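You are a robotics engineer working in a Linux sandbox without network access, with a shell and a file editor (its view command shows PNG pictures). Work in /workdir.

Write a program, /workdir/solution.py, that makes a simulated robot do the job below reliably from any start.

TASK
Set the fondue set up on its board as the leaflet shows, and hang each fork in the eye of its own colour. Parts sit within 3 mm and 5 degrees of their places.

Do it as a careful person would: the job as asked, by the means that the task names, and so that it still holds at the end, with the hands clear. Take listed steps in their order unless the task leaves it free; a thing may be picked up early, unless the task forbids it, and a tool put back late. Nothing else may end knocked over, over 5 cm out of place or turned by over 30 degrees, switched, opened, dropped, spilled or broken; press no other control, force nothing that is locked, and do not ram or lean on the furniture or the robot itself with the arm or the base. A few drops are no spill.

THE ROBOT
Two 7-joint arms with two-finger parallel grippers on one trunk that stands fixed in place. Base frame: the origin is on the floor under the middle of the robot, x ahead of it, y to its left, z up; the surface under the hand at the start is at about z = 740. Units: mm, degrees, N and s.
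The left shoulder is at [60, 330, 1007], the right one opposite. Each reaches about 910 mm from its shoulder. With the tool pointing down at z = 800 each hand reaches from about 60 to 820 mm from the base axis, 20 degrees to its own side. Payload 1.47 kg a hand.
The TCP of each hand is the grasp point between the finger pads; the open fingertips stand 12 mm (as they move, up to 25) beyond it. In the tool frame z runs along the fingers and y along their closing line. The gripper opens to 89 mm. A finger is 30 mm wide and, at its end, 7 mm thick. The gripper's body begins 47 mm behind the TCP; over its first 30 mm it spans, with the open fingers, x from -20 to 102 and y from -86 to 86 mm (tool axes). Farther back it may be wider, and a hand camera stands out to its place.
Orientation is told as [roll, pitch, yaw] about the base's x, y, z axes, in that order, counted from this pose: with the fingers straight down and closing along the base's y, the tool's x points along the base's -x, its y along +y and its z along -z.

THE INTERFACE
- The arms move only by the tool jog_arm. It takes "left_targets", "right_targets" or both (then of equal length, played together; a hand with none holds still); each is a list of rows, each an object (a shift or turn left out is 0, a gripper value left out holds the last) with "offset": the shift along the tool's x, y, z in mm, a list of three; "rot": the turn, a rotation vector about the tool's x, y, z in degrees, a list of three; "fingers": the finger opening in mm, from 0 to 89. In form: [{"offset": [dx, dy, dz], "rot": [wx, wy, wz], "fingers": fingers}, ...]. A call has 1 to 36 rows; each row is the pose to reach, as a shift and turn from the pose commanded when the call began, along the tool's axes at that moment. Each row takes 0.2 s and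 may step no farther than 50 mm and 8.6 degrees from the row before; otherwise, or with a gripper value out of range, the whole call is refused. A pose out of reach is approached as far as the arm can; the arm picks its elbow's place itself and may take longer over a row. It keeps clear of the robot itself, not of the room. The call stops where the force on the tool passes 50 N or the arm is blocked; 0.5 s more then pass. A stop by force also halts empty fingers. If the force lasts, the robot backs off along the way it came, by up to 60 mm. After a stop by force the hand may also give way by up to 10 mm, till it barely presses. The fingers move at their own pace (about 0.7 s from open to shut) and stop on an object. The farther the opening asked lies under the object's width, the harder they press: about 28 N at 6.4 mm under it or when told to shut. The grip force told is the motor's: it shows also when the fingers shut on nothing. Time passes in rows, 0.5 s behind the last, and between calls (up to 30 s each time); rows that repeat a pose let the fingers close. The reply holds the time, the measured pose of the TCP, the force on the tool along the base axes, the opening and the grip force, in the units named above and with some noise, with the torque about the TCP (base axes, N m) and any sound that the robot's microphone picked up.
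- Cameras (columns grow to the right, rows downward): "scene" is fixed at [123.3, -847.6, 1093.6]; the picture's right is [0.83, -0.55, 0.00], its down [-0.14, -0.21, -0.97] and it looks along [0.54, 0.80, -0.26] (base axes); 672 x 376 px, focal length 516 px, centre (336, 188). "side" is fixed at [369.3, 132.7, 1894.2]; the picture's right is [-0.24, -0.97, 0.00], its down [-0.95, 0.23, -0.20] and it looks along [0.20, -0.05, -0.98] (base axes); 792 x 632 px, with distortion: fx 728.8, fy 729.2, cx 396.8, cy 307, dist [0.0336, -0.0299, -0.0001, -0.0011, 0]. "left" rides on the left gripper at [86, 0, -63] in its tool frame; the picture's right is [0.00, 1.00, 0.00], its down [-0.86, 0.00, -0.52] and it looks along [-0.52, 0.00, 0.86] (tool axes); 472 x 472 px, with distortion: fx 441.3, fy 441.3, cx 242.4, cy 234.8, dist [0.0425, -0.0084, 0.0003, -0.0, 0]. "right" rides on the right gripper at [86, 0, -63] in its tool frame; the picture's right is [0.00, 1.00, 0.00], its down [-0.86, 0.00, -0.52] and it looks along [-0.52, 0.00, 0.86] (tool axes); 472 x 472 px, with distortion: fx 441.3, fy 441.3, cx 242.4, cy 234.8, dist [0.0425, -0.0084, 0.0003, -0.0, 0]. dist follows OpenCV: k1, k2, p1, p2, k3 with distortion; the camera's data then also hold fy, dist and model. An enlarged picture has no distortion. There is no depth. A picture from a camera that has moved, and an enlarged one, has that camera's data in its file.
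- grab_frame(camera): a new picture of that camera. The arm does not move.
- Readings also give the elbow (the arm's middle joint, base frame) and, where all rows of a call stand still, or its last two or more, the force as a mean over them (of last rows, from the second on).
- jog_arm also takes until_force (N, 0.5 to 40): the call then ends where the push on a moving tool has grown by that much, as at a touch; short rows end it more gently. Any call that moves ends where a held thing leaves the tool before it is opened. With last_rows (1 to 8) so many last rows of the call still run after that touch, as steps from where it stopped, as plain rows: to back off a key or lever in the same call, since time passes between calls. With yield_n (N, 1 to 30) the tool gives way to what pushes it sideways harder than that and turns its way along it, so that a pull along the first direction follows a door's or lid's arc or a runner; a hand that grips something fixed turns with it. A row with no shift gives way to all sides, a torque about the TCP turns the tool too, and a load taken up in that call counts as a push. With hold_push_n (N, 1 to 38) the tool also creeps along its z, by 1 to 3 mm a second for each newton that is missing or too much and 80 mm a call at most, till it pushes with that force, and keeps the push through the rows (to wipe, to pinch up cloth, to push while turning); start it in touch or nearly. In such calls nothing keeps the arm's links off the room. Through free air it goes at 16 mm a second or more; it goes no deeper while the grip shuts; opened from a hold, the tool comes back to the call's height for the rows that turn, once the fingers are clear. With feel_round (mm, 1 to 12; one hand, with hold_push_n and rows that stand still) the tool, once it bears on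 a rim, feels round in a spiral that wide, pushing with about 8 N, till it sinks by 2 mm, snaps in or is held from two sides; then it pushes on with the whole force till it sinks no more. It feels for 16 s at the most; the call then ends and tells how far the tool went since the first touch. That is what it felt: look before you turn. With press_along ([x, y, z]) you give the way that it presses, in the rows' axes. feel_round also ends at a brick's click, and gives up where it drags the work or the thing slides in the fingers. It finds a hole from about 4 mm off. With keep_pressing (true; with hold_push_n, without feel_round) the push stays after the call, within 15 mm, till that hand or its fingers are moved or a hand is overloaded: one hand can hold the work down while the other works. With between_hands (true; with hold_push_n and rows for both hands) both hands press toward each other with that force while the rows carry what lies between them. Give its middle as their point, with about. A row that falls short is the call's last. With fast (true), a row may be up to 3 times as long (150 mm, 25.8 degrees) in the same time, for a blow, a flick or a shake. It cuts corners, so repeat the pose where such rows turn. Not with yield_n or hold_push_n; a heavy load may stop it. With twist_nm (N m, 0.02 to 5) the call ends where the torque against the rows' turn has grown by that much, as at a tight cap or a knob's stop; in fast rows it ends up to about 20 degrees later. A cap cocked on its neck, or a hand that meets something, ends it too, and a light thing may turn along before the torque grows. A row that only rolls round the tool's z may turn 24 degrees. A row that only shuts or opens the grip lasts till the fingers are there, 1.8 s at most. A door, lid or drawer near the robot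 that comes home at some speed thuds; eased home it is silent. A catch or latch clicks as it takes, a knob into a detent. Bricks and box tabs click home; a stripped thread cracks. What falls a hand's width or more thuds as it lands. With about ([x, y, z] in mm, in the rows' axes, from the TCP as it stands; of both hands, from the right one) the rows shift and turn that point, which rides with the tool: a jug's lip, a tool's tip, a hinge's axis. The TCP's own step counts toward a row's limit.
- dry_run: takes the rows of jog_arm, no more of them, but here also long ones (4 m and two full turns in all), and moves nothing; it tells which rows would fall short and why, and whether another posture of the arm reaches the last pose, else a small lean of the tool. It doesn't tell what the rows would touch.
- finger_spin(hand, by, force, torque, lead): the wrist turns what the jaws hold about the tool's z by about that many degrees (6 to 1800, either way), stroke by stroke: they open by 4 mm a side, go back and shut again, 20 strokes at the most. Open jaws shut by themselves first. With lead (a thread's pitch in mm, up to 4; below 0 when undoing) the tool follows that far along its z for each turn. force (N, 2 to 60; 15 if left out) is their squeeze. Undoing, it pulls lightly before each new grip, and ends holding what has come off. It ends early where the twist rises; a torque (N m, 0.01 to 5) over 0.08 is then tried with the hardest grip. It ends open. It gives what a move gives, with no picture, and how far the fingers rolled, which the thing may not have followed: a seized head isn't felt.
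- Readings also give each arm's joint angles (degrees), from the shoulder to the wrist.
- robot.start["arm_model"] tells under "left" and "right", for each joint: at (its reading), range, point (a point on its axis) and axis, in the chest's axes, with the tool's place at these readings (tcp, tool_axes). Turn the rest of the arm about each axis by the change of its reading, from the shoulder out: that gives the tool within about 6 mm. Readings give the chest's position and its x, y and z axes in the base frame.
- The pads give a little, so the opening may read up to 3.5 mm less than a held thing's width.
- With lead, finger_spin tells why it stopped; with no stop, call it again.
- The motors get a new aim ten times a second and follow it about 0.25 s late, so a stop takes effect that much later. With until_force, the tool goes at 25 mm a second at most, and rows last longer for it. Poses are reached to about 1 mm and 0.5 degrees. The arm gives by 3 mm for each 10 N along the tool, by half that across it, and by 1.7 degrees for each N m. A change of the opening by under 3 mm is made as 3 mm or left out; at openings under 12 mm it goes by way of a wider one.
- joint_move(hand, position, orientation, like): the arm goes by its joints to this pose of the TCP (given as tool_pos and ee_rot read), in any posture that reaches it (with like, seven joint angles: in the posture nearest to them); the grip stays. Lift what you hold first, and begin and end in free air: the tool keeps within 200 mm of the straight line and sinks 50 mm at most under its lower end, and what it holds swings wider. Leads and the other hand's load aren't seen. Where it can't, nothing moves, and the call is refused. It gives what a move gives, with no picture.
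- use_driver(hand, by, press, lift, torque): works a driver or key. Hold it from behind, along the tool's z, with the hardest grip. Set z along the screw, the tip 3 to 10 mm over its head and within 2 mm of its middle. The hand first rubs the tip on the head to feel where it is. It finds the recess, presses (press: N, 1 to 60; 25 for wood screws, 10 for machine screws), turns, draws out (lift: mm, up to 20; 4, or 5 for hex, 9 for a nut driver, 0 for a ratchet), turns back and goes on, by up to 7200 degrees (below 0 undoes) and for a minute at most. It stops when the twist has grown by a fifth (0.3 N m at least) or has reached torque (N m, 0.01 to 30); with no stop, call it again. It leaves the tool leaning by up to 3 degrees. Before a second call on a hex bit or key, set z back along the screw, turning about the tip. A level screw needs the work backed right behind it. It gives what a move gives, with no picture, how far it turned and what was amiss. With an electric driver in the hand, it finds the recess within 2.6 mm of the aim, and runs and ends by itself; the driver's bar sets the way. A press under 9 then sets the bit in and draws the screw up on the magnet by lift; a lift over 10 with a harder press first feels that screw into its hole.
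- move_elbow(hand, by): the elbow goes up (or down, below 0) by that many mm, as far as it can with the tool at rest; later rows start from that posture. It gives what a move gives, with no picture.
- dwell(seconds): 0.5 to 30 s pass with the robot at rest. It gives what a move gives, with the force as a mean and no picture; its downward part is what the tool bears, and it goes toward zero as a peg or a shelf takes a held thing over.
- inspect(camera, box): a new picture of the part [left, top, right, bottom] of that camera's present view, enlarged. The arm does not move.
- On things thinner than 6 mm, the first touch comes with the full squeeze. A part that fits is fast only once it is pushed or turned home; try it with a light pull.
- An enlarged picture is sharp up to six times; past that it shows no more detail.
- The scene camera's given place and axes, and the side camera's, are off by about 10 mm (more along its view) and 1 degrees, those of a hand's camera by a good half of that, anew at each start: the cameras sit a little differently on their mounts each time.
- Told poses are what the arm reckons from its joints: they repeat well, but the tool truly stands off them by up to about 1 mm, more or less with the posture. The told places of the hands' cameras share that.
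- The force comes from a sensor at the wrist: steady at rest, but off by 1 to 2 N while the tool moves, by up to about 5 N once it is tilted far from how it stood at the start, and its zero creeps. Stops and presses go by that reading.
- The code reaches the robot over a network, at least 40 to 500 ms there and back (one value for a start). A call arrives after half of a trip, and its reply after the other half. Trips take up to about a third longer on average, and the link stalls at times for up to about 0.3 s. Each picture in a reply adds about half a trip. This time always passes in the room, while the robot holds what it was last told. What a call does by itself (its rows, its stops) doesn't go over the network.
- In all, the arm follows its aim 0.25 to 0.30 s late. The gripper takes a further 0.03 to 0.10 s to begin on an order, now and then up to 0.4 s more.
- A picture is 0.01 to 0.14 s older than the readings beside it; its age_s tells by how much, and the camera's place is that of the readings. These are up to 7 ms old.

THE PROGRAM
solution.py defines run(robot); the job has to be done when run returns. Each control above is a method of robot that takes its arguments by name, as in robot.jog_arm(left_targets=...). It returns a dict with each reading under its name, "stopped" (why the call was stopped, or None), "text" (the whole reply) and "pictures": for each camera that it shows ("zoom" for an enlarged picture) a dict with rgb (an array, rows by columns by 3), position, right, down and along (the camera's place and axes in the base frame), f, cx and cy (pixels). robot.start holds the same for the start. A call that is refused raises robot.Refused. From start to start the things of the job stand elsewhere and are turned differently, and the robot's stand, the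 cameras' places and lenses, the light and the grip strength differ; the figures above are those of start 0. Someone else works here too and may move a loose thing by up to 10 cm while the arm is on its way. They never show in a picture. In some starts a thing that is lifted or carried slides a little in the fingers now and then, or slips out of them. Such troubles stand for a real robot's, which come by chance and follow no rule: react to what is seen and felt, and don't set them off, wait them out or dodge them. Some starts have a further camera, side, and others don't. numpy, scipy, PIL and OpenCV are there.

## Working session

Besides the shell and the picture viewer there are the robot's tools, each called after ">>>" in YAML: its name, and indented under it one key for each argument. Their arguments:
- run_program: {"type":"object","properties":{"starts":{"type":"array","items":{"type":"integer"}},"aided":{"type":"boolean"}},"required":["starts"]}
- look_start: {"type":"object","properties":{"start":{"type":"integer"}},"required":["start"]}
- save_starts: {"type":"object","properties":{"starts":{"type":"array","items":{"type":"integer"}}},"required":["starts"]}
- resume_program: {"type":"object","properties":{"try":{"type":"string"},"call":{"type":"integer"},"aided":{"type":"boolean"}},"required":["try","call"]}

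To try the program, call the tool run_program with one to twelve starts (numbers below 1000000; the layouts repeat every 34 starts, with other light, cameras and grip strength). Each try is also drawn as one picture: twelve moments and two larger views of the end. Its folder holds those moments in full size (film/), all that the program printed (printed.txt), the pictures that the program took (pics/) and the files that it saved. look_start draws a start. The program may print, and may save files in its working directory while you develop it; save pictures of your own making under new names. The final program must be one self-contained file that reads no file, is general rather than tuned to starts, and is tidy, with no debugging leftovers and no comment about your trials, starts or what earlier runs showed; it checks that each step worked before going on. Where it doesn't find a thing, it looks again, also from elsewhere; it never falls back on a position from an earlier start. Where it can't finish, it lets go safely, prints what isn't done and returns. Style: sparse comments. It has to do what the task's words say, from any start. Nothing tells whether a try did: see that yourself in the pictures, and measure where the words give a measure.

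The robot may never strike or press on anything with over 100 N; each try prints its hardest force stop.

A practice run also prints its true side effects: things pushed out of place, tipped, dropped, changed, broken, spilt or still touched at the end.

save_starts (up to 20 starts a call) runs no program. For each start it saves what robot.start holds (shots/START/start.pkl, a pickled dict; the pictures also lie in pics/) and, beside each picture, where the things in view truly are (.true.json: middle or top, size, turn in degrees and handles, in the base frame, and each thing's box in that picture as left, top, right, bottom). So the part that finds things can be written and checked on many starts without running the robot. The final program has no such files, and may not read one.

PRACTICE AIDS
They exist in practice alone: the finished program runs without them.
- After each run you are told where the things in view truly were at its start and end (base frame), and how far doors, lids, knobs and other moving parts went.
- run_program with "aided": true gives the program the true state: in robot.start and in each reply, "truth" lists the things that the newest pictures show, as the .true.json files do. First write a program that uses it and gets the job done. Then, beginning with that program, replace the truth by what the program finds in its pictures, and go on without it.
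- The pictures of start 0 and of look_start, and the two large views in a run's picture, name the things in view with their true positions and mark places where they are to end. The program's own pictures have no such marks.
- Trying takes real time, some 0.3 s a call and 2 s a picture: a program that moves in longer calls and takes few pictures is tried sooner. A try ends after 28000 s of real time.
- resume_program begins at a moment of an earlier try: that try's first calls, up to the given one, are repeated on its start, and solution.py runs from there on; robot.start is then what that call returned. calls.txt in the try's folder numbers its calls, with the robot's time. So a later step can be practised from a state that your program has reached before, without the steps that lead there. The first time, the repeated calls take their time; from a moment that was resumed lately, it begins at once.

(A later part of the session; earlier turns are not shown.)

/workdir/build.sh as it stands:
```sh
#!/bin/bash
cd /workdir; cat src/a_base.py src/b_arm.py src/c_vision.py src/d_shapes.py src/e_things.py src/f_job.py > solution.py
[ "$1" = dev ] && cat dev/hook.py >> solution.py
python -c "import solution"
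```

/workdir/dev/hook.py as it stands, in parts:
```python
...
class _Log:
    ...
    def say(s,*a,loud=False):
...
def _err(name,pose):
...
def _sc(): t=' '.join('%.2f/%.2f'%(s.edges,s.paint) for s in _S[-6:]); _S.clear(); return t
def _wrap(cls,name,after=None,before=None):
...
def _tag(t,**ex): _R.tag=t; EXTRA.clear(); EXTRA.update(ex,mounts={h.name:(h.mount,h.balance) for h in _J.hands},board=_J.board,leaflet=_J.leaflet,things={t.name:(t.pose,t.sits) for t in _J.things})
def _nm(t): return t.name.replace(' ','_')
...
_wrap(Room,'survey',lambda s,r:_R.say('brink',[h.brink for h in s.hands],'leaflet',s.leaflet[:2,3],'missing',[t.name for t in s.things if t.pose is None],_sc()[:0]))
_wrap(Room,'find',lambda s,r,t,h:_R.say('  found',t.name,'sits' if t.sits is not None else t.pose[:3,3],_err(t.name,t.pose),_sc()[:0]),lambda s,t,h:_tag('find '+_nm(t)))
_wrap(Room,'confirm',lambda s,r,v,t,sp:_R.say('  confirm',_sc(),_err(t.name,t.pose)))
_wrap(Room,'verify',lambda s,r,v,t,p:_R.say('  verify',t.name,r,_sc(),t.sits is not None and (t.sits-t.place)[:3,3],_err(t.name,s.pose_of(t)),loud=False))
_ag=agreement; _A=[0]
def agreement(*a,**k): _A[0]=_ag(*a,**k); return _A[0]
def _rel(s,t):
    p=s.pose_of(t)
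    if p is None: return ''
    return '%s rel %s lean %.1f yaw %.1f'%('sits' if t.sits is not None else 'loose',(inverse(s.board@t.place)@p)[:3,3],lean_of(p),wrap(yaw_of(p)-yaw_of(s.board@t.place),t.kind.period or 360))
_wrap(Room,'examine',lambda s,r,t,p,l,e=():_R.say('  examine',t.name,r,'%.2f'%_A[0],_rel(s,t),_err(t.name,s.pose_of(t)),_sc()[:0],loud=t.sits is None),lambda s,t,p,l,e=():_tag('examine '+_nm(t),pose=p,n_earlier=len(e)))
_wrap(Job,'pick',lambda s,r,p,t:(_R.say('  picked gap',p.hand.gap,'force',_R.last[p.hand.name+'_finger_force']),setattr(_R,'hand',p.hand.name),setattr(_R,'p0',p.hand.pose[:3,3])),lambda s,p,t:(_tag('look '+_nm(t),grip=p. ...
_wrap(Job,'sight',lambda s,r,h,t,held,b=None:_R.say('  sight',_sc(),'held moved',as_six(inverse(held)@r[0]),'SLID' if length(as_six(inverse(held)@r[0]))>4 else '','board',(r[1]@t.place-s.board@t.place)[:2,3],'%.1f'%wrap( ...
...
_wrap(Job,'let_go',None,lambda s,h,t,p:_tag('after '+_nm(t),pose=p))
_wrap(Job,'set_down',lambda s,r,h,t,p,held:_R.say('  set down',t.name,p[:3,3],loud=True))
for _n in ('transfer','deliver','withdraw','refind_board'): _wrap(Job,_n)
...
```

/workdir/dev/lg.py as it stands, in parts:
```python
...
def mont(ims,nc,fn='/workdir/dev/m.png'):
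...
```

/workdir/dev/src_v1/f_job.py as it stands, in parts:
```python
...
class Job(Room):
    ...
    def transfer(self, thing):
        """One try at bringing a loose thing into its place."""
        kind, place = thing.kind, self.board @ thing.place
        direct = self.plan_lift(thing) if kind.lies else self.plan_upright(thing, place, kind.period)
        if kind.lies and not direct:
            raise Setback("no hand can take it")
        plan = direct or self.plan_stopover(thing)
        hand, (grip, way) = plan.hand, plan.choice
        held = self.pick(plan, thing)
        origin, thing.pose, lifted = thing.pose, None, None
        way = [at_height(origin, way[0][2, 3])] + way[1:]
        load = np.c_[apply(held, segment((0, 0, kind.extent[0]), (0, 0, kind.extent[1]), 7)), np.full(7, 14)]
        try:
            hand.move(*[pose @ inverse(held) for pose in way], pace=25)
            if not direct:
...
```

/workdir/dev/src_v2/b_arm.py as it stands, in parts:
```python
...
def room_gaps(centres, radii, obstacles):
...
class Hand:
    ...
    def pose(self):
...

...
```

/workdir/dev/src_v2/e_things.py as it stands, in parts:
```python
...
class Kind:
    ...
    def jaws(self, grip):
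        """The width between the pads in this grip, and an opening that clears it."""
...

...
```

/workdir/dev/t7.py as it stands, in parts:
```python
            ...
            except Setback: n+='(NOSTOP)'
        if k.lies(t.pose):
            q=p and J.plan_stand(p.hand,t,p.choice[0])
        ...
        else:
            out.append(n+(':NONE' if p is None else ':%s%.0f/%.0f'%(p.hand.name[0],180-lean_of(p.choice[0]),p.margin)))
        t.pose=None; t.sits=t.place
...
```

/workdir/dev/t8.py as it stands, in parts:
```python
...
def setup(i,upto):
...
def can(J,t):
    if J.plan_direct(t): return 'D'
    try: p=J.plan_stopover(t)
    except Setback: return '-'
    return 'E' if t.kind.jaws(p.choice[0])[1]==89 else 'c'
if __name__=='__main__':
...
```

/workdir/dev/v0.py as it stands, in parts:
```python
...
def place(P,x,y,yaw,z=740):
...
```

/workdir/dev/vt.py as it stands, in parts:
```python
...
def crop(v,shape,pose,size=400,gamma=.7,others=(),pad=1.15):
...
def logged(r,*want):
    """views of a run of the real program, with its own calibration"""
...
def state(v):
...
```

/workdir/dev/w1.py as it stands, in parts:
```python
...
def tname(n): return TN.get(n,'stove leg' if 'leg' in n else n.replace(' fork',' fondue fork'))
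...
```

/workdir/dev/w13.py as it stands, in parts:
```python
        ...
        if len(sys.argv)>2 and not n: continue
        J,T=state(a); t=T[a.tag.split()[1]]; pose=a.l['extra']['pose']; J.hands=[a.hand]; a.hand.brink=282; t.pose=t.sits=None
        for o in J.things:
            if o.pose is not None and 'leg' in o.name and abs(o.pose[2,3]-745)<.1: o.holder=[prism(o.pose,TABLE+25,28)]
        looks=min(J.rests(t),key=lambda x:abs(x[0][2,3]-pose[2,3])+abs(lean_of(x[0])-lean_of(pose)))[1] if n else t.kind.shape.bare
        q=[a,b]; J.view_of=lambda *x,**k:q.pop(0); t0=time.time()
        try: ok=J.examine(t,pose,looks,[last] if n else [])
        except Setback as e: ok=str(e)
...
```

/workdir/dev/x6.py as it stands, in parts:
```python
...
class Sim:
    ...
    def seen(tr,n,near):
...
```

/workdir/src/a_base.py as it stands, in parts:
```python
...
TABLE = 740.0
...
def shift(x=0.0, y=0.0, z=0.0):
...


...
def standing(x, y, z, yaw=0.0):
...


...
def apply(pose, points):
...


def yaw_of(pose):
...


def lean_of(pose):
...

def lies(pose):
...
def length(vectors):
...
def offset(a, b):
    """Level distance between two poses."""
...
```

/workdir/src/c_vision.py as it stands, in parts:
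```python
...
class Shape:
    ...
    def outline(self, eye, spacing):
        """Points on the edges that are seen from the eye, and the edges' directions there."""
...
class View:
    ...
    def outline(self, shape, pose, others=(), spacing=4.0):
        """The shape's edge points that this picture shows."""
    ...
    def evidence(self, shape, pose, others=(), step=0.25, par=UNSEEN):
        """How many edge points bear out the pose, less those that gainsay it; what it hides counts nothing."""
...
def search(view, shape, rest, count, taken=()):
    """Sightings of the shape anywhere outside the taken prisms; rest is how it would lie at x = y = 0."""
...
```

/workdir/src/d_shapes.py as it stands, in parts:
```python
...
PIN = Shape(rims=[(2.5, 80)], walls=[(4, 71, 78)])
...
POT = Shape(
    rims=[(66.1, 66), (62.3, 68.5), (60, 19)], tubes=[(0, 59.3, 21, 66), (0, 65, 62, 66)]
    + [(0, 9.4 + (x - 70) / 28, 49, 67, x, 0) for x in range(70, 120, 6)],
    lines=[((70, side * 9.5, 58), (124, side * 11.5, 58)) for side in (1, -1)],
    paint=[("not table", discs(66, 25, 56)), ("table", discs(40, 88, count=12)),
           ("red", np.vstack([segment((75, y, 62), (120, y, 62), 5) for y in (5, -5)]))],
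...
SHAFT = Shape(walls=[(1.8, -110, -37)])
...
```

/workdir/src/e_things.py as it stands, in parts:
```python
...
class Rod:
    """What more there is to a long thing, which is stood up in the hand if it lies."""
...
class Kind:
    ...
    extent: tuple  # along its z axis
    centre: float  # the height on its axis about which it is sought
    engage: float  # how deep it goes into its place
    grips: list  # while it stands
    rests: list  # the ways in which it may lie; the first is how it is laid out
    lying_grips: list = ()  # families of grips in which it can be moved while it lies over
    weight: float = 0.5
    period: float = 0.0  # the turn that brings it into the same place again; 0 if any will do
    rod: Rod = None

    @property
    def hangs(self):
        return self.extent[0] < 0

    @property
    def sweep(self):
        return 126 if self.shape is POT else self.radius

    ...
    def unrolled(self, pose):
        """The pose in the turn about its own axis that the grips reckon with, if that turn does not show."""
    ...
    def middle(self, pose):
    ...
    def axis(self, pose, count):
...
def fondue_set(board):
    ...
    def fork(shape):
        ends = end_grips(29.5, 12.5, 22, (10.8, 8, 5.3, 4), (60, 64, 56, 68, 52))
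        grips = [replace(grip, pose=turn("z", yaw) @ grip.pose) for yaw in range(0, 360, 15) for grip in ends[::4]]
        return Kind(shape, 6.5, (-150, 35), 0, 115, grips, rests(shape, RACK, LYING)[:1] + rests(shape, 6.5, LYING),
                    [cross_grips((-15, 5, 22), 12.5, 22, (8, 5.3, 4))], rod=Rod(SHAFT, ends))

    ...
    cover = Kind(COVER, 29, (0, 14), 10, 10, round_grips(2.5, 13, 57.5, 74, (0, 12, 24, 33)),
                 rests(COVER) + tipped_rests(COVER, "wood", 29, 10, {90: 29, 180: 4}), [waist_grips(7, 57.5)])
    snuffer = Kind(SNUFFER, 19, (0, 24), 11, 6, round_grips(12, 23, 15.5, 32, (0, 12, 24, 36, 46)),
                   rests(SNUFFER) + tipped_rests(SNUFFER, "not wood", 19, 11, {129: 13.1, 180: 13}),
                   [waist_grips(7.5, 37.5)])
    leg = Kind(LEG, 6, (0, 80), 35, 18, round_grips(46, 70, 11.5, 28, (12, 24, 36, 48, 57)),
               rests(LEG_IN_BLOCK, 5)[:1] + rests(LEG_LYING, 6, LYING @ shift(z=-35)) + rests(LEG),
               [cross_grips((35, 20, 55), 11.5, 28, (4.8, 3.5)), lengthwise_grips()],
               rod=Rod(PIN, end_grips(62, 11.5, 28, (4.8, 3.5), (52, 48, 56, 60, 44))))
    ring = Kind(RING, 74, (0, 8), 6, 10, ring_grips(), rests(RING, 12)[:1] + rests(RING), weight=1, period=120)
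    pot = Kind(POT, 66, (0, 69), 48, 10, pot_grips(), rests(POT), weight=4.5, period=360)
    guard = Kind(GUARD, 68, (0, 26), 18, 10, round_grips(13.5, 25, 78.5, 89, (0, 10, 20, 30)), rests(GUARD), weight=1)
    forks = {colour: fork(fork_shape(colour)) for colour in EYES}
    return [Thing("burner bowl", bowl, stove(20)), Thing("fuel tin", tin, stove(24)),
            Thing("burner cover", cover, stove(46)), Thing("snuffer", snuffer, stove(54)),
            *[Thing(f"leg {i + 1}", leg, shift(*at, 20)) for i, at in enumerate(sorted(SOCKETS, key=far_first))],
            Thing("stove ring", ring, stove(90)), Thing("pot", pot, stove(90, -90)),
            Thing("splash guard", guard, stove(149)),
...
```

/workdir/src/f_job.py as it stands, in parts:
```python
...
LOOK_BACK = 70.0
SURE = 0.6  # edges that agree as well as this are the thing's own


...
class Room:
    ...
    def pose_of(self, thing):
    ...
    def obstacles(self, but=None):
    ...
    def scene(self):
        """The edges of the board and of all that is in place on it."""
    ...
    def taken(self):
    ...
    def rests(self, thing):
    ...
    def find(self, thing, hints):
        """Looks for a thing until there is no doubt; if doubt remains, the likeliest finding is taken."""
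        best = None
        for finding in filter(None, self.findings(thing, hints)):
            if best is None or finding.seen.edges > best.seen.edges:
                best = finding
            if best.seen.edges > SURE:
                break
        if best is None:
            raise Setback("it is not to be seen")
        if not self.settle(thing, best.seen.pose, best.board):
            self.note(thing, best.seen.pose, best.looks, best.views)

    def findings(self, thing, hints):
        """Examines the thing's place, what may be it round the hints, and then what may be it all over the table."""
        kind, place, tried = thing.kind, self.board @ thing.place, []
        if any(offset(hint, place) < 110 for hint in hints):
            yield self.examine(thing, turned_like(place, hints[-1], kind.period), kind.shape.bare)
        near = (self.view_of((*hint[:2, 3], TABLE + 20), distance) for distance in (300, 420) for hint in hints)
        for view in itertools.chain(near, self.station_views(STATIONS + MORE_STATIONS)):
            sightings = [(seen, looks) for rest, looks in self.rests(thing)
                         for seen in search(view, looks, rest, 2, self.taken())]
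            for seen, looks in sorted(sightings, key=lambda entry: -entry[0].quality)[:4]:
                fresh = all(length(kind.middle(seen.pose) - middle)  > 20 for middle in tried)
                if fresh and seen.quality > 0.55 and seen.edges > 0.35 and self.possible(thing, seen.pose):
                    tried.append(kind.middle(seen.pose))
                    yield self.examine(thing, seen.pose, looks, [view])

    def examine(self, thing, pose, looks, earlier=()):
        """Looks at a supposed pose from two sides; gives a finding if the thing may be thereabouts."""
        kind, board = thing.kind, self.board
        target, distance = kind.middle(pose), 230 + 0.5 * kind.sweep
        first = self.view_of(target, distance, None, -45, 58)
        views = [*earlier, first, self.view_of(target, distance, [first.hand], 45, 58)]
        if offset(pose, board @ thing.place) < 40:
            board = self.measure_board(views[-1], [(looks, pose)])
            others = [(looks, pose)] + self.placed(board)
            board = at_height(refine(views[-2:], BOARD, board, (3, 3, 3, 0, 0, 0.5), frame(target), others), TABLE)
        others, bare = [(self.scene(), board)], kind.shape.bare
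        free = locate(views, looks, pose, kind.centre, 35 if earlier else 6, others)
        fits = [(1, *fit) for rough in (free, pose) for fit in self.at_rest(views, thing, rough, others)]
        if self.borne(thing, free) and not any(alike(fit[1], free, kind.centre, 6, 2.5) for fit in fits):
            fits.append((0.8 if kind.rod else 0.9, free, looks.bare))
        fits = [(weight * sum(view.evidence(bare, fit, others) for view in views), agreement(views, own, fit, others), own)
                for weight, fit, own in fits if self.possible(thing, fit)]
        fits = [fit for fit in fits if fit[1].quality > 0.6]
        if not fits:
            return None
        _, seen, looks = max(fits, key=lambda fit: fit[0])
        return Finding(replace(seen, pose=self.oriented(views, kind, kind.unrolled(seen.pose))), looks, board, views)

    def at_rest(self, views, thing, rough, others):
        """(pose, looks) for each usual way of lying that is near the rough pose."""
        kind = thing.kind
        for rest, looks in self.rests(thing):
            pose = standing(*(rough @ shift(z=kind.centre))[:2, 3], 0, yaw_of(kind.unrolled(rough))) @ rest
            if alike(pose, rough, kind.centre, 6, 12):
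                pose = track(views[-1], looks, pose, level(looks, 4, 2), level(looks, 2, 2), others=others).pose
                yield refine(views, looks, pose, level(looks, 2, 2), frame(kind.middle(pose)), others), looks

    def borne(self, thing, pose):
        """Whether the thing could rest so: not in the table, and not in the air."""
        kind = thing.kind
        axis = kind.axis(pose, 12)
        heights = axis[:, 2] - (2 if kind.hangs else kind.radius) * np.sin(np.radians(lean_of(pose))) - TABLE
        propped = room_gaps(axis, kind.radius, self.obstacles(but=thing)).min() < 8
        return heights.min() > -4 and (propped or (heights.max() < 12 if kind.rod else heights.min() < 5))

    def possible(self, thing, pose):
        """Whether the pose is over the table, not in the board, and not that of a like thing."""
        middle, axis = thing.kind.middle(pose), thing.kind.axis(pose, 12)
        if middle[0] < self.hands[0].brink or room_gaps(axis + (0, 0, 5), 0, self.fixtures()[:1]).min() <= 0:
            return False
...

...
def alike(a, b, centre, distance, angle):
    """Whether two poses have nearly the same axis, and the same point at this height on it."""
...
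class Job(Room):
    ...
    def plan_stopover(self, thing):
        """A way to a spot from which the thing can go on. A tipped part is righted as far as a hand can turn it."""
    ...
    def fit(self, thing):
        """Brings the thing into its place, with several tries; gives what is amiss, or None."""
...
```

```bash
cd /workdir; sed -i 's/agreement(views, own, fit, others), own)/agreement(views, own.bare, fit, others), own)/' src/f_job.py; cd dev; python - <<'EOF'
s=open('w13.py').read()
a=s.index("        try: ok=J.examine"); 
s=s[:a]+'''        try: F=J.examine(t,pose,looks,[last] if n else [])
        except Setback as e: print(r[-2:],a.l['call'],t.name,e); continue
        TT=[x for v in (a,b) for x in v.l['truth'] if x['name']==tname(t.name)]; P=F and F.seen.pose; k=t.kind
        me=apply(pose if P is None else P,[(30*(k.shape is POT),0,np.mean(k.extent))])[0]
        x=min(TT,key=lambda x:length(x['centre']-me)) if TT else None
        d=length(x['centre']-me) if x else -1
        print(r[-2:],a.l['call'],t.name,n,'NONE' if F is None else 'e%.2f p%.2f z%.1f lean %.0f'%(F.seen.edges,F.seen.paint,P[2,3]-TABLE,lean_of(P)),'| d %.1f'%d,x and x['tilt'],flush=True)
    del V
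'''
s=s.replace("looks=min(J.rests(t),key=lambda x:abs(x[0][2,3]-pose[2,3])+abs(lean_of(x[0])-lean_of(pose)))[1]","looks=min(J.rests(t),key=lambda x:abs(x[0][2,3]-pose[2,3])+abs(lean_of(x[0])-lean_of(pose)))[1]")
s=s.replace("a.hand.brink=282","a.hand.brink=float(open(r+'/out.txt').read().split('brink [np.float64(')[1][:5])")
open('w13.py','w').write(s)
EOF
grep -h brink ../runs/018_start58/out.txt; export OMP_NUM_THREADS=1; (python w13.py '/workdir/runs/01[67]*' > o1.txt 2>&1 & python w13.py '/workdir/runs/018*' > o2.txt 2>&1; wait); cat o1.txt o2.txt
```

```text
[59 85s] brink [np.float64(324.0), np.float64(324.0)] leaflet [786.7  19.1] missing [] 
52 81 burner bowl 0 e0.94 p0.96 z20.0 lean 0 | d 1.1 0
52 108 fuel tin 0 e1.00 p1.00 z24.0 lean 0 | d 1.1 0
52 135 burner cover 0 e0.84 p1.00 z46.0 lean 0 | d 0.5 0
52 164 snuffer 0 e0.83 p0.98 z54.0 lean 0 | d 1.6 0
52 193 snuffer 0 e0.79 p0.75 z54.0 lean 0 | d 1.2 0
52 221 snuffer 0 e0.78 p0.75 z54.0 lean 0 | d 1.5 0
52 252 leg 1 0 e0.58 p0.94 z20.0 lean 0 | d 0.7 0
52 280 leg 2 0 e0.58 p0.95 z20.0 lean 0 | d 1.0 0
52 308 leg 3 0 e0.59 p0.95 z20.0 lean 0 | d 0.6 0
52 338 stove ring 0 e0.66 p0.89 z90.0 lean 0 | d 10.5 0
52 366 pot 0 e0.95 p0.62 z90.0 lean 0 | d 1.1 0
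52 393 splash guard 0 e0.82 p0.76 z149.0 lean 0 | d 1.7 0
52 426 green fork 0 e0.73 p0.90 z180.0 lean 0 | d 0.6 0
52 467 yellow fork 0 e0.76 p0.91 z180.0 lean 0 | d 1.2 0
52 506 blue fork 0 e0.77 p0.91 z180.0 lean 0 | d 0.6 0
52 532 red fork 1 e0.81 p1.00 z21.0 lean 90 | d 0.0 90
52 575 red fork 0 e0.74 p0.91 z180.0 lean 0 | d 1.0 0
52 616 white fork 0 e0.70 p0.76 z180.0 lean 0 | d 1.1 0
52 655 purple fork 0 e0.72 p0.92 z180.0 lean 0 | d -1.0 None
53 81 burner bowl 0 e0.93 p0.96 z20.0 lean 0 | d 1.2 0
53 126 fuel tin 0 e1.00 p1.00 z24.0 lean 0 | d 1.1 0
53 154 burner cover 0 e0.83 p1.00 z46.0 lean 0 | d 0.7 0
53 180 snuffer 1 e0.85 p0.93 z0.0 lean 0 | d 0.5 0
53 209 snuffer 0 e0.79 p0.89 z54.0 lean 0 | d 0.8 0
53 238 leg 1 0 e0.62 p0.96 z20.0 lean 0 | d 0.5 0
53 266 leg 2 0 e0.59 p0.95 z20.0 lean 0 | d 0.4 0
53 294 leg 3 0 e0.59 p0.94 z20.0 lean 0 | d 0.6 0
53 324 stove ring 0 e0.69 p0.89 z90.0 lean 0 | d 10.1 0
53 351 pot 0 e0.93 p0.66 z90.0 lean 0 | d 0.6 0
53 378 splash guard 0 e0.80 p0.87 z149.0 lean 0 | d 1.3 0
53 413 green fork 0 e0.75 p0.89 z180.0 lean 0 | d 0.6 0
53 453 yellow fork 0 e0.73 p0.94 z180.0 lean 0 | d 0.5 0
53 490 blue fork 0 e0.75 p0.90 z180.0 lean 0 | d 0.8 0
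53 527 red fork 0 e0.78 p0.90 z180.0 lean 0 | d 0.7 0
53 561 white fork 0 e0.69 p0.89 z180.0 lean 0 | d 0.5 0
53 595 purple fork 0 e0.74 p0.94 z180.0 lean 0 | d -1.0 None
54 81 burner bowl 0 e0.88 p0.93 z20.0 lean 0 | d 0.4 0
54 108 fuel tin 0 e0.99 p1.00 z24.0 lean 0 | d 0.2 0
54 135 burner cover 0 e0.80 p1.00 z46.0 lean 0 | d 0.8 0
54 166 snuffer 0 e0.77 p1.00 z54.0 lean 0 | d 1.8 0
54 195 leg 1 0 e0.51 p0.95 z20.0 lean 0 | d 0.7 0
54 224 leg 2 0 e0.53 p0.96 z20.0 lean 0 | d 1.4 0
54 252 leg 3 0 e0.51 p0.95 z20.0 lean 0 | d 1.1 0
54 283 stove ring 0 e0.66 p0.88 z90.0 lean 0 | d 10.5 0
54 312 pot 0 e0.94 p0.63 z90.0 lean 0 | d 0.6 0
54 350 splash guard 0 e0.77 p0.78 z149.0 lean 0 | d 1.5 0
54 389 green fork 0 e0.72 p0.89 z180.0 lean 0 | d 1.1 0
54 429 yellow fork 0 e0.71 p0.92 z180.0 lean 0 | d 1.6 0
54 461 blue fork 0 e0.67 p0.99 z180.0 lean 0 | d 1.2 0
54 494 red fork 0 e0.68 p0.94 z180.0 lean 0 | d 1.3 0
54 535 white fork 0 e0.71 p0.87 z180.0 lean 0 | d 0.9 0
54 572 purple fork 0 e0.71 p0.91 z180.0 lean 0 | d -1.0 None
55 81 burner bowl 0 e0.84 p0.96 z20.0 lean 0 | d 0.6 0
55 121 fuel tin 0 e1.00 p1.00 z24.0 lean 0 | d 0.9 0
55 148 burner cover 0 e0.78 p1.00 z46.0 lean 0 | d 0.4 0
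55 178 snuffer 0 e0.78 p0.96 z54.0 lean 0 | d 0.7 0
55 207 leg 1 0 e0.61 p0.96 z20.0 lean 0 | d 0.1 0
55 235 leg 2 0 e0.57 p0.96 z20.0 lean 0 | d 0.6 0
55 263 leg 3 0 e0.61 p0.94 z20.0 lean 0 | d 0.3 0
55 294 stove ring 0 e0.67 p0.89 z90.0 lean 0 | d 9.9 0
55 315 pot 1 e0.98 p0.64 z-0.0 lean 0 | d 1.1 0
55 342 pot 0 e0.93 p0.55 z90.0 lean 0 | d 0.7 0
55 368 splash guard 0 e0.78 p0.73 z149.0 lean 0 | d 0.3 0
55 401 green fork 0 e0.72 p0.88 z180.0 lean 0 | d 0.9 0
55 439 yellow fork 0 e0.74 p0.97 z180.0 lean 0 | d 0.9 0
55 476 blue fork 0 e0.73 p0.92 z180.0 lean 0 | d 1.1 0
55 511 red fork 0 e0.75 p0.94 z180.0 lean 0 | d 1.0 0
55 548 white fork 0 e0.69 p0.75 z180.0 lean 0 | d 1.2 0
55 586 purple fork 0 e0.76 p0.88 z180.0 lean 0 | d -1.0 None
56 157 leg 1 0 e0.50 p0.96 z20.0 lean 0 | d 0.1 0
56 242 pot 0 e0.93 p0.72 z90.0 lean 0 | d 1.3 0
56 329 purple fork 1 e0.83 p1.00 z21.0 lean 90 | d -1.0 None
56 391 purple fork 1 e0.83 p1.00 z21.0 lean 90 | d -1.0 None
56 453 purple fork 1 e0.82 p1.00 z21.0 lean 90 | d -1.0 None
56 515 purple fork 1 e0.81 p1.00 z21.0 lean 90 | d -1.0 None
56 577 purple fork 1 e0.83 p1.00 z21.0 lean 90 | d -1.0 None
57 143 snuffer 0 e0.80 p0.99 z54.0 lean 0 | d 1.1 0
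57 195 leg 1 0 e0.57 p0.94 z20.0 lean 0 | d 0.8 0
57 282 pot 0 e0.95 p0.68 z90.0 lean 0 | d 0.5 0
58 180 leg 2 1 e0.53 p0.99 z6.0 lean 90 | d 2.9 90
58 195 leg 2 1 NONE | d 53.2 0
58 209 leg 2 1 e0.52 p0.99 z6.0 lean 90 | d 3.2 90
58 223 leg 2 1 NONE | d 53.2 0
58 238 leg 2 1 NONE | d 88.2 0
58 249 leg 2 1 NONE | d 2.6 0
58 292 leg 3 1 NONE | d 232.9 90
58 305 leg 3 1 NONE | d 195.0 90
58 318 leg 3 1 e0.51 p0.99 z6.0 lean 90 | d 3.1 90
58 329 leg 3 1 e0.46 p0.76 z26.0 lean 90 | d 200.6 90
58 341 leg 3 1 e0.52 p0.99 z6.0 lean 90 | d 3.1 90
58 355 leg 3 1 NONE | d 208.8 90
58 369 leg 3 1 e0.53 p0.99 z6.0 lean 90 | d 3.0 90
58 383 leg 3 1 NONE | d 208.8 90
58 397 leg 3 1 e0.51 p0.99 z6.0 lean 90 | d 3.1 90
58 411 leg 3 1 NONE | d 209.1 90
58 426 leg 3 1 NONE | d 85.8 0
58 437 leg 3 1 e0.51 p0.99 z6.0 lean 90 | d 3.0 90
58 448 leg 3 1 e0.46 p0.76 z26.0 lean 90 | d 199.0 90
58 461 leg 3 1 NONE | d 84.8 0
58 479 leg 3 1 NONE | d 87.4 0
58 490 leg 3 1 e0.53 p0.99 z6.0 lean 90 | d 3.0 90
58 504 leg 3 1 NONE | d 209.5 90
58 519 leg 3 1 NONE | d 84.6 0
59 242 pot 0 e0.94 p0.63 z90.0 lean 0 | d 1.2 0
60 162 leg 1 0 e0.56 p0.95 z20.0 lean 0 | d 0.6 0
60 249 pot 0 e0.94 p0.62 z90.0 lean 0 | d 0.6 0
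60 275 pot 0 e0.95 p0.66 z90.0 lean 0 | d 0.5 0
61 195 leg 3 1 e0.78 p0.91 z5.0 lean 0 | d 0.3 0
61 262 pot 0 e0.93 p0.67 z90.0 lean 0 | d 1.2 0
61 319 green fork 1 e0.81 p1.00 z21.0 lean 90 | d 0.3 90
61 440 red fork 0 e0.67 p0.98 z180.0 lean 0 | d 0.7 0
61 494 purple fork 1 e0.78 p1.00 z21.0 lean 90 | d -1.0 None
58 79 burner bowl 1 e0.98 p0.96 z-0.0 lean 0 | d 0.2 0
58 162 snuffer 1 e0.78 p1.00 z0.0 lean 0 | d 0.7 0
58 193 snuffer 1 NONE | d 254.3 129
58 201 snuffer 1 e0.39 p0.96 z52.8 lean 35 | d 238.8 129
58 208 snuffer 1 NONE | d 464.8 129
58 219 snuffer 1 e0.31 p0.99 z18.4 lean 62 | d 234.3 129
58 232 snuffer 1 NONE | d 171.4 129
58 244 snuffer 1 e0.30 p0.96 z35.1 lean 16 | d 372.4 129
58 265 snuffer 1 e0.26 p0.97 z35.8 lean 32 | d 369.6 129
58 278 snuffer 1 NONE | d 481.9 129
58 291 snuffer 1 e0.30 p1.00 z42.3 lean 32 | d 374.5 129
58 313 snuffer 1 e0.26 p0.99 z30.9 lean 17 | d 373.0 129
58 325 snuffer 1 NONE | d 259.1 129
58 337 snuffer 1 NONE | d 524.8 129
58 348 snuffer 1 e0.25 p0.98 z14.8 lean 54 | d 222.9 129
58 364 snuffer 1 e0.29 p0.95 z6.7 lean 28 | d 210.6 129
58 377 snuffer 1 e0.37 p0.85 z20.0 lean 0 | d 205.9 129
62 240 pot 0 e0.92 p0.58 z90.0 lean 0 | d 0.9 0
63 74 burner bowl 0 e0.45 p0.94 z20.0 lean 0 | d 132.8 0
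63 90 burner bowl 0 e0.46 p0.94 z20.0 lean 0 | d 133.0 0
63 106 burner bowl 0 e0.46 p0.93 z20.0 lean 0 | d 133.1 0
63 114 burner bowl 0 e0.46 p0.94 z20.0 lean 0 | d 133.2 0
63 122 burner bowl 0 e0.47 p0.94 z20.0 lean 0 | d 133.3 0
63 130 burner bowl 0 e0.46 p0.94 z20.0 lean 0 | d 132.9 0
63 148 burner bowl 0 e0.63 p0.92 z20.0 lean 0 | d 134.4 0
63 164 burner bowl 0 e0.62 p0.92 z20.0 lean 0 | d 134.5 0
64 100 fuel tin 0 e0.99 p1.00 z20.0 lean 0 | d 4.3 0
64 151 burner cover 1 e0.98 p1.00 z0.0 lean 0 | d 0.8 0
64 236 leg 2 1 e0.78 p0.89 z5.0 lean 0 | d 0.6 0
64 324 pot 0 e0.87 p0.63 z90.0 lean 0 | d 0.9 0
65 180 leg 2 0 e0.61 p0.94 z20.0 lean 0 | d 0.9 0
65 263 pot 0 e0.94 p0.62 z90.0 lean 0 | d 0.8 0
66 121 burner cover 1 NONE | d 0.7 0
66 269 pot 0 e0.92 p0.55 z90.0 lean 0 | d 0.7 0
66 314 green fork 1 e0.80 p1.00 z21.0 lean 90 | d 1.0 90
66 425 red fork 0 NONE | d 133.1 88
66 438 red fork 1 e0.84 p1.00 z6.5 lean 90 | d 1.1 88
66 485 red fork 1 e0.84 p1.00 z6.5 lean 90 | d 0.5 88
66 523 red fork 1 e0.84 p1.00 z6.5 lean 90 | d 0.6 88
```

```bash
cd /workdir/dev; export OMP_NUM_THREADS=1; cat > x9.py <<'EOF'
from w1 import *
import vt
def go(r,call):
    V=logged(r,'examine','find'); i=[i for i,v in enumerate(V) if v.l['call']==call][0]; a,b=V[i:i+2]; n=a.l['extra']['n_earlier']
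    J,T=state(a); t=T[a.tag.split()[1]]; pose=a.l['extra']['pose']; J.hands=[a.hand]; a.hand.brink=282; t.pose=t.sits=None
    looks=min(J.rests(t),key=lambda x:abs(x[0][2,3]-pose[2,3])+abs(lean_of(x[0])-lean_of(pose)))[1] if n else t.kind.shape.bare
    q=[a,b]; J.view_of=lambda *x,**k:q.pop(0); op=J.possible
    def poss(t,p):
        o=[(J.scene(),J.board)]; print('  fit',p[:3,3],'%.0f'%lean_of(p),op(t,p),[round(v.evidence(t.kind.shape.bare,p,o),1) for v in (a,b)],[len(v.outline(t.kind.shape.bare,p,o)[0]) for v in (a,b)]); return op(t,p)
    J.possible=poss; print(t.name,pose[:3,3],(J.board@t.place)[:3,3],[x['centre'] for x in a.l['truth'] if x['name']==tname(t.name)],open(r+'/out.txt').read().split('brink ')[1][:40])
    F=J.examine(t,pose,looks,[V[i-1]] if n else [])
    return [crop(v,t.kind.shape,F.seen.pose if F else pose,400,.8,[(J.scene(),J.board)],1.5) for v in (a,b)]
mont(go('/workdir/runs/018_start66',121)+go('/workdir/runs/018_start64',100),4)
EOF
python x9.py
```

```text
burner cover [ 292.66 -224.13  740.  ] [535.02  61.93 786.  ] [[292.0, -224.0, 747.0]] [np.float64(300.0), np.float64(296.0)] l
  fit [ 292.8  -223.73  740.  ] 0 True [np.float64(96.3), np.float64(98.4)] [156, 156]
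  fit [ 292.81 -223.73  740.  ] 0 True [np.float64(96.0), np.float64(98.4)] [156, 156]
fuel tin [506.95  56.9  764.  ] [506.95  56.9  764.  ] [[507.0, 57.0, 780.0]] [np.float64(284.0), np.float64(280.0)] l
  fit [508.53  56.23 760.  ] 0 True [np.float64(74.5), np.float64(71.5)] [122, 123]
  fit [506.14  55.94 764.  ] 0 True [np.float64(36.4), np.float64(80.2)] [127, 124]
  fit [508.52  56.23 760.  ] 0 True [np.float64(74.6), np.float64(71.6)] [122, 123]
  fit [506.14  55.95 764.  ] 0 True [np.float64(36.2), np.float64(80.2)] [127, 124]
  fit [509.64  55.46 761.12] 3 True [np.float64(77.6), np.float64(75.8)] [122, 122]
```

View /workdir/dev/m.png

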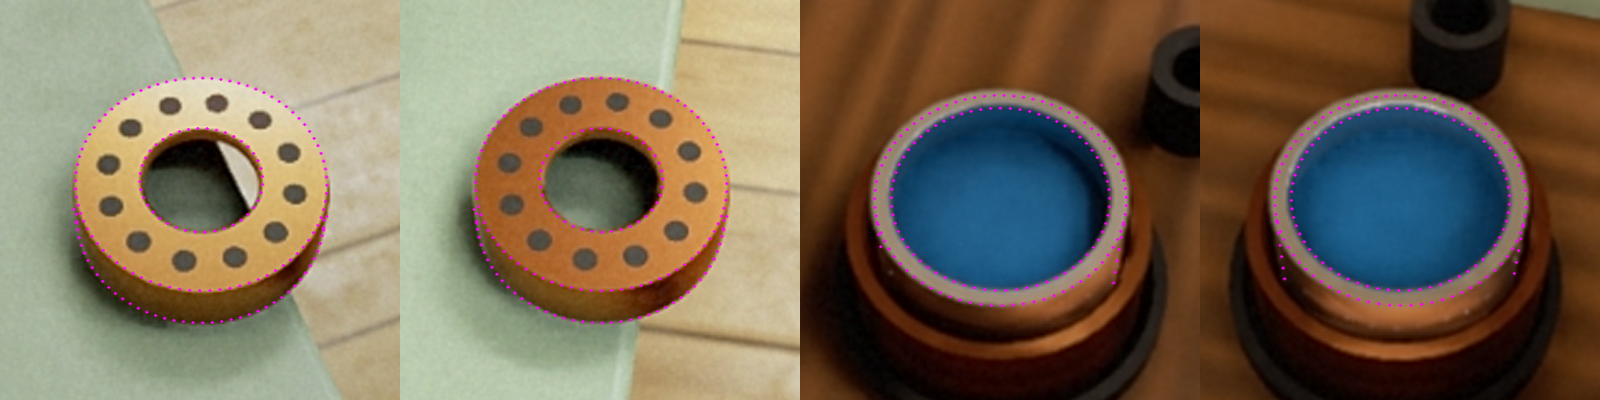

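```bash
cd /workdir; python - <<'EOF'
p='src/f_job.py'; s=open(p).read()
def rep(a,b,n=1):
    global s
    assert s.count(a)>=1,a
    s=s.replace(a,b)
rep("if middle[0] < self.hands[0].brink or","if middle[0] < self.hands[0].brink - 25 or")
rep('''        kind = thing.kind
        for rest, looks in self.rests(thing):
            pose = standing(*(rough @ shift(z=kind.centre))[:2, 3], 0, yaw_of(kind.unrolled(rough))) @ rest
            if alike(pose, rough, kind.centre, 6, 12):''','''        kind, place = thing.kind, self.board @ thing.place
        for rest, looks in self.rests(thing):
            pose = standing(*(rough @ shift(z=kind.centre))[:2, 3], 0, yaw_of(kind.unrolled(rough))) @ rest
            sunk = offset(pose, place) < 10 and 1 < place[2, 3] - pose[2, 3] < 10
            if alike(pose, rough, kind.centre, 6, 12) and not sunk:''')
rep("if best.seen.edges > SURE:","if best.seen.edges > thing.kind.sure:")
rep("SURE = 0.6  # edges that agree as well as this are the thing's own\n","")
rep("fits = [fit for fit in fits if fit[1].quality > 0.6]","fits = [fit for fit in fits if fit[1].edges > 0.8 * kind.sure and fit[1].quality > 0.6]")
open(p,'w').write(s)
p='src/e_things.py'; s=open(p).read()
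rep('''    rod: Rod = None
''','''    sure: float = 0.67  # edges that agree as well as this are its own
    rod: Rod = None
''')
rep("(8, 5.3, 4))], rod=Rod(SHAFT, ends))","(8, 5.3, 4))], sure=0.6, rod=Rod(SHAFT, ends))")
rep("               rod=Rod(PIN,","               sure=0.48, rod=Rod(PIN,")
rep("weight=1, period=120)","weight=1, period=120,\n                sure=0.58)")
open(p,'w').write(s)
EOF
cd dev; export OMP_NUM_THREADS=1; cat > x10.py <<'EOF'
# search for the snuffer in the find views
from w1 import *
V=logged('/workdir/runs/018_start58','find snuffer'); ims=[]
for v in V:
    J,T=state(v); t=T['snuffer']; J.hands=[v.hand]; v.hand.brink=324; t.pose=None; t0=time.time()
    S=[(seen,looks) for rest,looks in J.rests(t) for seen in search(v,looks,rest,2,J.taken())]
    S.sort(key=lambda e:-e[0].quality); print(v.l['call'],'%.1fs'%(time.time()-t0))
    for s,l in S[:4]: print('    ',t.kind.middle(s.pose).round(),'lean %.0f yaw %.0f e%.2f p%.2f sh%.2f q%.2f'%(lean_of(s.pose),yaw_of(s.pose),s.edges,s.paint,s.share,s.quality),J.possible(t,s.pose))
    if len(ims)<4: ims.append(crop(v,t.kind.shape,S[0][0].pose,350,.7,(),1.5))
mont(ims,4)
EOF
python x10.py
```

```text
158 1.0s
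     [ 765. -495.  751.] lean 0 yaw -0 e0.65 p1.00 sh1.00 q0.83 True
     [ 763. -493.  771.] lean 0 yaw -0 e0.56 p1.00 sh1.00 q0.78 True
     [ 759. -491.  805.] lean 0 yaw -0 e0.49 p1.00 sh1.00 q0.75 True
     [ 764. -495.  753.] lean 180 yaw 0 e0.57 p0.90 sh1.00 q0.74 True
183 0.8s
     [ 700. -510.  753.] lean 129 yaw -177 e0.51 p0.80 sh1.00 q0.65 True
     [ 697. -511.  753.] lean 180 yaw -0 e0.31 p0.78 sh1.00 q0.55 True
     [ 728. -342.  753.] lean 180 yaw 0 e0.27 p0.80 sh0.81 q0.53 True
     [ 735. -341.  773.] lean 129 yaw -168 e0.26 p0.80 sh0.59 q0.53 True
186 0.8s
     [ 700. -510.  753.] lean 129 yaw -175 e0.49 p0.81 sh1.00 q0.65 True
     [ 722. -340.  753.] lean 129 yaw 80 e0.27 p0.83 sh0.83 q0.55 True
     [ 694. -509.  753.] lean 180 yaw 0 e0.30 p0.78 sh1.00 q0.54 True
     [ 736. -339.  773.] lean 129 yaw -144 e0.27 p0.85 sh0.55 q0.53 True
189 1.0s
     [ 699. -511.  753.] lean 129 yaw -172 e0.49 p0.75 sh1.00 q0.62 True
     [ 716. -274.  773.] lean 129 yaw -45 e0.35 p0.83 sh0.65 q0.59 True
     [ 563. -297.  771.] lean 0 yaw 0 e0.31 p0.86 sh0.82 q0.58 True
     [ 720. -349.  773.] lean 129 yaw 84 e0.27 p0.85 sh1.00 q0.56 True
228 1.5s
     [ 699. -510.  753.] lean 129 yaw -178 e0.65 p0.80 sh0.90 q0.73 True
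     [ 695. -513.  753.] lean 129 yaw 63 e0.49 p0.80 sh0.92 q0.65 True
     [ 529. -239.  773.] lean 129 yaw 34 e0.36 p0.97 sh0.57 q0.64 True
     [ 570. -400.  771.] lean 0 yaw -0 e0.30 p0.95 sh1.00 q0.62 True
261 1.4s
     [ 819. -114.  773.] lean 180 yaw -0 e0.50 p0.88 sh1.00 q0.69 True
     [ 721. -224.  773.] lean 129 yaw -122 e0.27 p0.96 sh1.00 q0.61 True
     [ 806. -158.  805.] lean 0 yaw 0 e0.22 p1.00 sh1.00 q0.61 True
     [ 723. -227.  773.] lean 129 yaw 94 e0.25 p0.95 sh1.00 q0.60 True
274 1.6s
     [609. -38. 773.] lean 129 yaw -133 e0.60 p0.96 sh1.00 q0.78 True
     [601. -37. 773.] lean 180 yaw 0 e0.55 p1.00 sh0.81 q0.77 True
     [602. -40. 771.] lean 0 yaw 0 e0.63 p0.91 sh1.00 q0.77 True
     [602. -37. 773.] lean 129 yaw -72 e0.51 p1.00 sh0.96 q0.76 True
309 1.4s
     [ 719. -304.  773.] lean 129 yaw 53 e0.40 p0.94 sh0.85 q0.67 True
     [ 805. -155.  805.] lean 0 yaw -0 e0.24 p0.95 sh1.00 q0.59 True
     [ 725. -305.  773.] lean 129 yaw 108 e0.27 p0.91 sh0.85 q0.59 True
     [ 607. -243.  753.] lean 129 yaw 63 e0.35 p0.81 sh0.66 q0.58 True
356 1.3s
     [ 691. -335.  773.] lean 129 yaw 73 e0.29 p0.97 sh0.64 q0.63 True
     [ 489. -373.  773.] lean 129 yaw -99 e0.35 p0.86 sh0.54 q0.57 True
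     [ 702. -344.  753.] lean 129 yaw 84 e0.30 p0.84 sh0.58 q0.56 True
     [ 700. -341.  753.] lean 129 yaw 20 e0.20 p0.86 sh0.67 q0.53 True
360 1.1s
     [ 698. -505.  753.] lean 129 yaw 153 e0.48 p0.79 sh0.61 q0.64 True
     [ 709. -331.  773.] lean 129 yaw 58 e0.29 p0.95 sh1.00 q0.62 True
     [ 692. -502.  753.] lean 180 yaw 0 e0.47 p0.77 sh0.64 q0.62 True
     [ 718. -303.  773.] lean 129 yaw 40 e0.25 p0.90 sh1.00 q0.58 True
374 1.5s
     [ 299. -211.  773.] lean 129 yaw 34 e0.43 p1.00 sh0.48 q0.63 True
     [ 560. -364.  771.] lean 0 yaw 0 e0.29 p0.96 sh1.00 q0.62 True
     [ 566. -331.  771.] lean 0 yaw -0 e0.23 p1.00 sh1.00 q0.61 True
     [ 558. -268.  805.] lean 0 yaw 0 e0.23 p1.00 sh1.00 q0.61 True
```

View /workdir/dev/m.png

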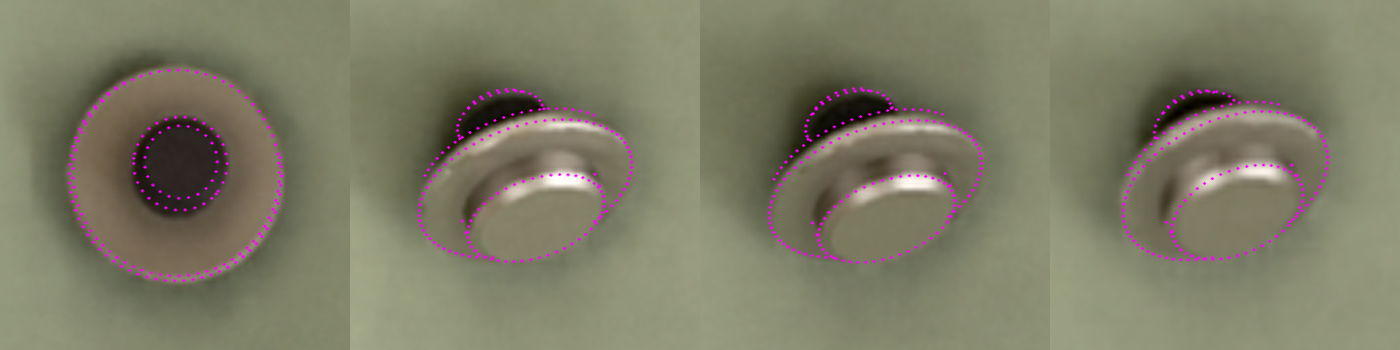

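```bash
cd /workdir; python - <<'EOF'
p='src/f_job.py'; s=open(p).read()
def rep(a,b,n=1):
    global s
    assert s.count(a)>=1,a
    s=s.replace(a,b)
a=s.index('            sightings = [(seen, looks) for rest, looks in self.rests(thing)\n'); b=s.index('    def examine(')
s=s[:a]+'''            sightings = [(seen.quality + 0.1 * self.borne(thing, seen.pose), seen, looks)
                         for rest, looks in self.rests(thing) for seen in search(view, looks, rest, 2, self.taken())]
            for merit, seen, looks in sorted(sightings, key=lambda entry: -entry[0])[:4]:
                fresh = all(length(kind.middle(seen.pose) - middle) > 25 for middle in tried)
                if fresh and merit > 0.62 and seen.edges > 0.37 and self.possible(thing, seen.pose):
                    tried.append(kind.middle(seen.pose))
                    yield self.examine(thing, seen.pose, looks, [view])

'''+s[b:]
rep('''        axis = kind.axis(pose, 12)
        heights = axis[:, 2] - (2 if kind.hangs else kind.radius) * np.sin(np.radians(lean_of(pose))) - TABLE
''','''        axis, girth = kind.axis(pose, 12), (2 if kind.hangs else kind.radius) * np.sin(np.radians(lean_of(pose)))
        heights = axis[:, 2] - girth - TABLE
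''')
rep("return heights.min() > -4 and","return heights.min() > -4 - girth / 2 and")
open(p,'w').write(s)

p='dev/hook.py'; s=open(p).read()
rep("'sits' if t.sits is not None else t.pose[:3,3],_err(t.name,t.pose),_sc()[:0])","_rel(s,t),_err(t.name,s.pose_of(t)),_sc()[:0],loud=t.sits is None)")
a=s.index("_ag=agreement"); b=s.index("def _rel(")
s=s[:a]+s[b:]
a=s.index("_wrap(Room,'examine'"); b=s.index("lambda s,t,p,l,e=():_tag('examine")
s=s[:a]+"""_wrap(Room,'examine',lambda s,r,t,p,l,e=():(_R.say('  examine',t.name,t.kind.middle(p).round(),r and 'e%.2f p%.2f lean %.0f %s'%(r.seen.edges,r.seen.paint,lean_of(r.seen.pose),_err(t.name,r.seen.pose)),_sc()[:0]),_tag('find '+_nm(t))),"""+s[b:]
rep("grip=p.choice[0])","grip=p.choice[0].pose)")
rep("t.pose@p.choice[0]","t.pose@p.choice[0].pose")
rep("'set_down',lambda s,r,h,t,p,held:_R.say('  set down',t.name,p[:3,3],loud=True)","'set_down',lambda s,r,h,t,p,held:_R.say('  set down',t.name,p[:3,3],'lean %.0f'%lean_of(p),loud=True)")
open(p,'w').write(s)
p='dev/t7.py'; s=open(p).read()
rep("if k.lies(t.pose):","if lies(t.pose):"); rep("180-lean_of(p.choice[0])","180-lean_of(p.choice[0].pose)")
open(p,'w').write(s)
p='dev/t8.py'; s=open(p).read()
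rep("t.kind.jaws(p.choice[0])[1]==89","p.choice[0].opening==89")
open(p,'w').write(s)
EOF
cd dev; cat > t10.py <<'EOF'
# can tipped parts be righted?
from t8 import *
rng=np.random.default_rng(int(sys.argv[2]))
for i in eval(sys.argv[1]):
  for name in ('snuffer','snuffer','burner bowl','fuel tin','burner cover'):
    J,t=setup(i,name); k=t.kind; home=t.pose
    for rest,looks in k.rests[2::2][:1 if name=='snuffer' else 2]:
        while True:
            t.pose=k.unrolled(standing(*(home[:2,3]+rng.normal(size=2)*40),0,rng.uniform(0,360))@rest)
            if room_gaps(k.axis(t.pose,4)*(1,1,0),k.radius,J.obstacles(but=t)).min()>3: break
        out=[]; t0=time.time(); at=t.pose[:2,3].round()
        for _ in range(4):
            if not lies(t.pose): break
            try: p=J.plan_stopover(t)
            except Setback: out.append('NONE'); break
            g=p.choice[0].pose; e=p.choice[2]; tl=lambda P:np.sign(P[2,0]+1e-9)*(180-lean_of(P))
            out.append('%.0f>%.0f %s tool %.0f>%.0f m%.0f'%(lean_of(t.pose),lean_of(e),p.hand.name[0],tl(t.pose@g),tl(e@g),p.margin)); t.pose=k.unrolled(e)
            if lean_of(e)<41: break
        print(i,name,at,' | '.join(out),'%.0fs'%(time.time()-t0),flush=True)
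EOF
export OMP_NUM_THREADS=1; (timeout 500 python t10.py '(24,1)' 0 > o1.txt 2>&1 & timeout 500 python t10.py '(2,7)' 1 > o2.txt 2>&1; wait); cat o1.txt o2.txt
```

```text
24 snuffer [ 790. -481.] 129>40 r tool 49>-40 m8 3s
24 snuffer [ 788. -504.] 129>40 r tool -29>60 m14 3s
24 burner bowl [318.  54.] 90>0 r tool -30>60 m14 2s
24 burner bowl [325.  83.] 180>90 r tool -30>60 m28 | 90>0 l tool -30>60 m10 3s
24 fuel tin [327.   2.] 90>0 l tool -30>60 m9 2s
24 fuel tin [312. -44.] 180>90 r tool -30>60 m22 | 90>0 l tool -30>60 m14 3s
24 burner cover [ 395. -253.] 90>20 l tool -20>50 m22 4s
24 burner cover [ 379. -238.] 180>180 l tool 0>0 m30 | 180>180 l tool 0>0 m30 | 180>180 l tool 0>0 m30 | 180>180 l tool 0>0 m30 13s
1 snuffer [ 674. -360.] 129>129 r tool 11>11 m30 | 129>40 r tool 49>-40 m5 12s
1 snuffer [ 604. -360.] 129>40 r tool 59>-30 m8 4s
1 burner bowl [261. 116.] 90>0 l tool -40>50 m13 2s
1 burner bowl [289.  75.] 180>90 l tool 50>-40 m12 | 90>20 l tool -10>60 m10 6s
1 fuel tin [ 280. -160.] 90>0 r tool 50>-40 m4 2s
1 fuel tin [ 309. -187.] 180>90 r tool 60>-30 m14 | 90>0 r tool -30>60 m22 2s
1 burner cover [229. -40.] 90>20 r tool -30>40 m30 4s
1 burner cover [261. -70.] 180>180 r tool 0>0 m30 | 180>180 r tool 0>0 m30 | 180>180 r tool 0>0 m30 | 180>180 r tool 0>0 m30 13s
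2 snuffer [ 690. -465.] 129>40 r tool 59>-30 m3 3s
2 snuffer [ 641. -484.] 129>129 r tool 1>1 m30 | 129>40 r tool -39>50 m22 9s
2 burner bowl [365. -52.] 90>0 r tool 60>-30 m5 1s
2 burner bowl [369. -72.] 180>90 l tool -30>60 m26 | 90>0 l tool -30>60 m11 3s
2 fuel tin [502.  57.] 90>0 l tool -30>60 m22 2s
2 fuel tin [383. -68.] 180>90 l tool -30>60 m22 | 90>0 l tool -30>60 m14 3s
2 burner cover [ 379. -196.] 90>20 r tool 40>-30 m29 5s
2 burner cover [ 420. -197.] 180>180 l tool 0>0 m30 | 180>180 l tool 0>0 m30 | 180>180 l tool 0>0 m30 | 180>180 l tool 0>0 m30 13s
7 snuffer [ 911. -243.] NONE 6s
7 snuffer [ 888. -266.] NONE 6s
7 burner bowl [345.  33.] 90>0 l tool -30>60 m17 1s
7 burner bowl [389.  -3.] 180>90 l tool 50>-40 m4 | 90>0 l tool -30>60 m12 3s
7 fuel tin [ 412. -129.] 90>0 r tool -30>60 m6 2s
7 fuel tin [ 401. -174.] 180>90 l tool -30>60 m14 | 90>0 r tool 60>-30 m20 3s
7 burner cover [360. -63.] 90>20 l tool -30>40 m30 4s
7 burner cover [378.   9.] 180>180 l tool 10>10 m30 | 180>180 l tool 10>10 m30 | 180>180 l tool 10>10 m30 | 180>180 l tool 10>10 m30 12s
```

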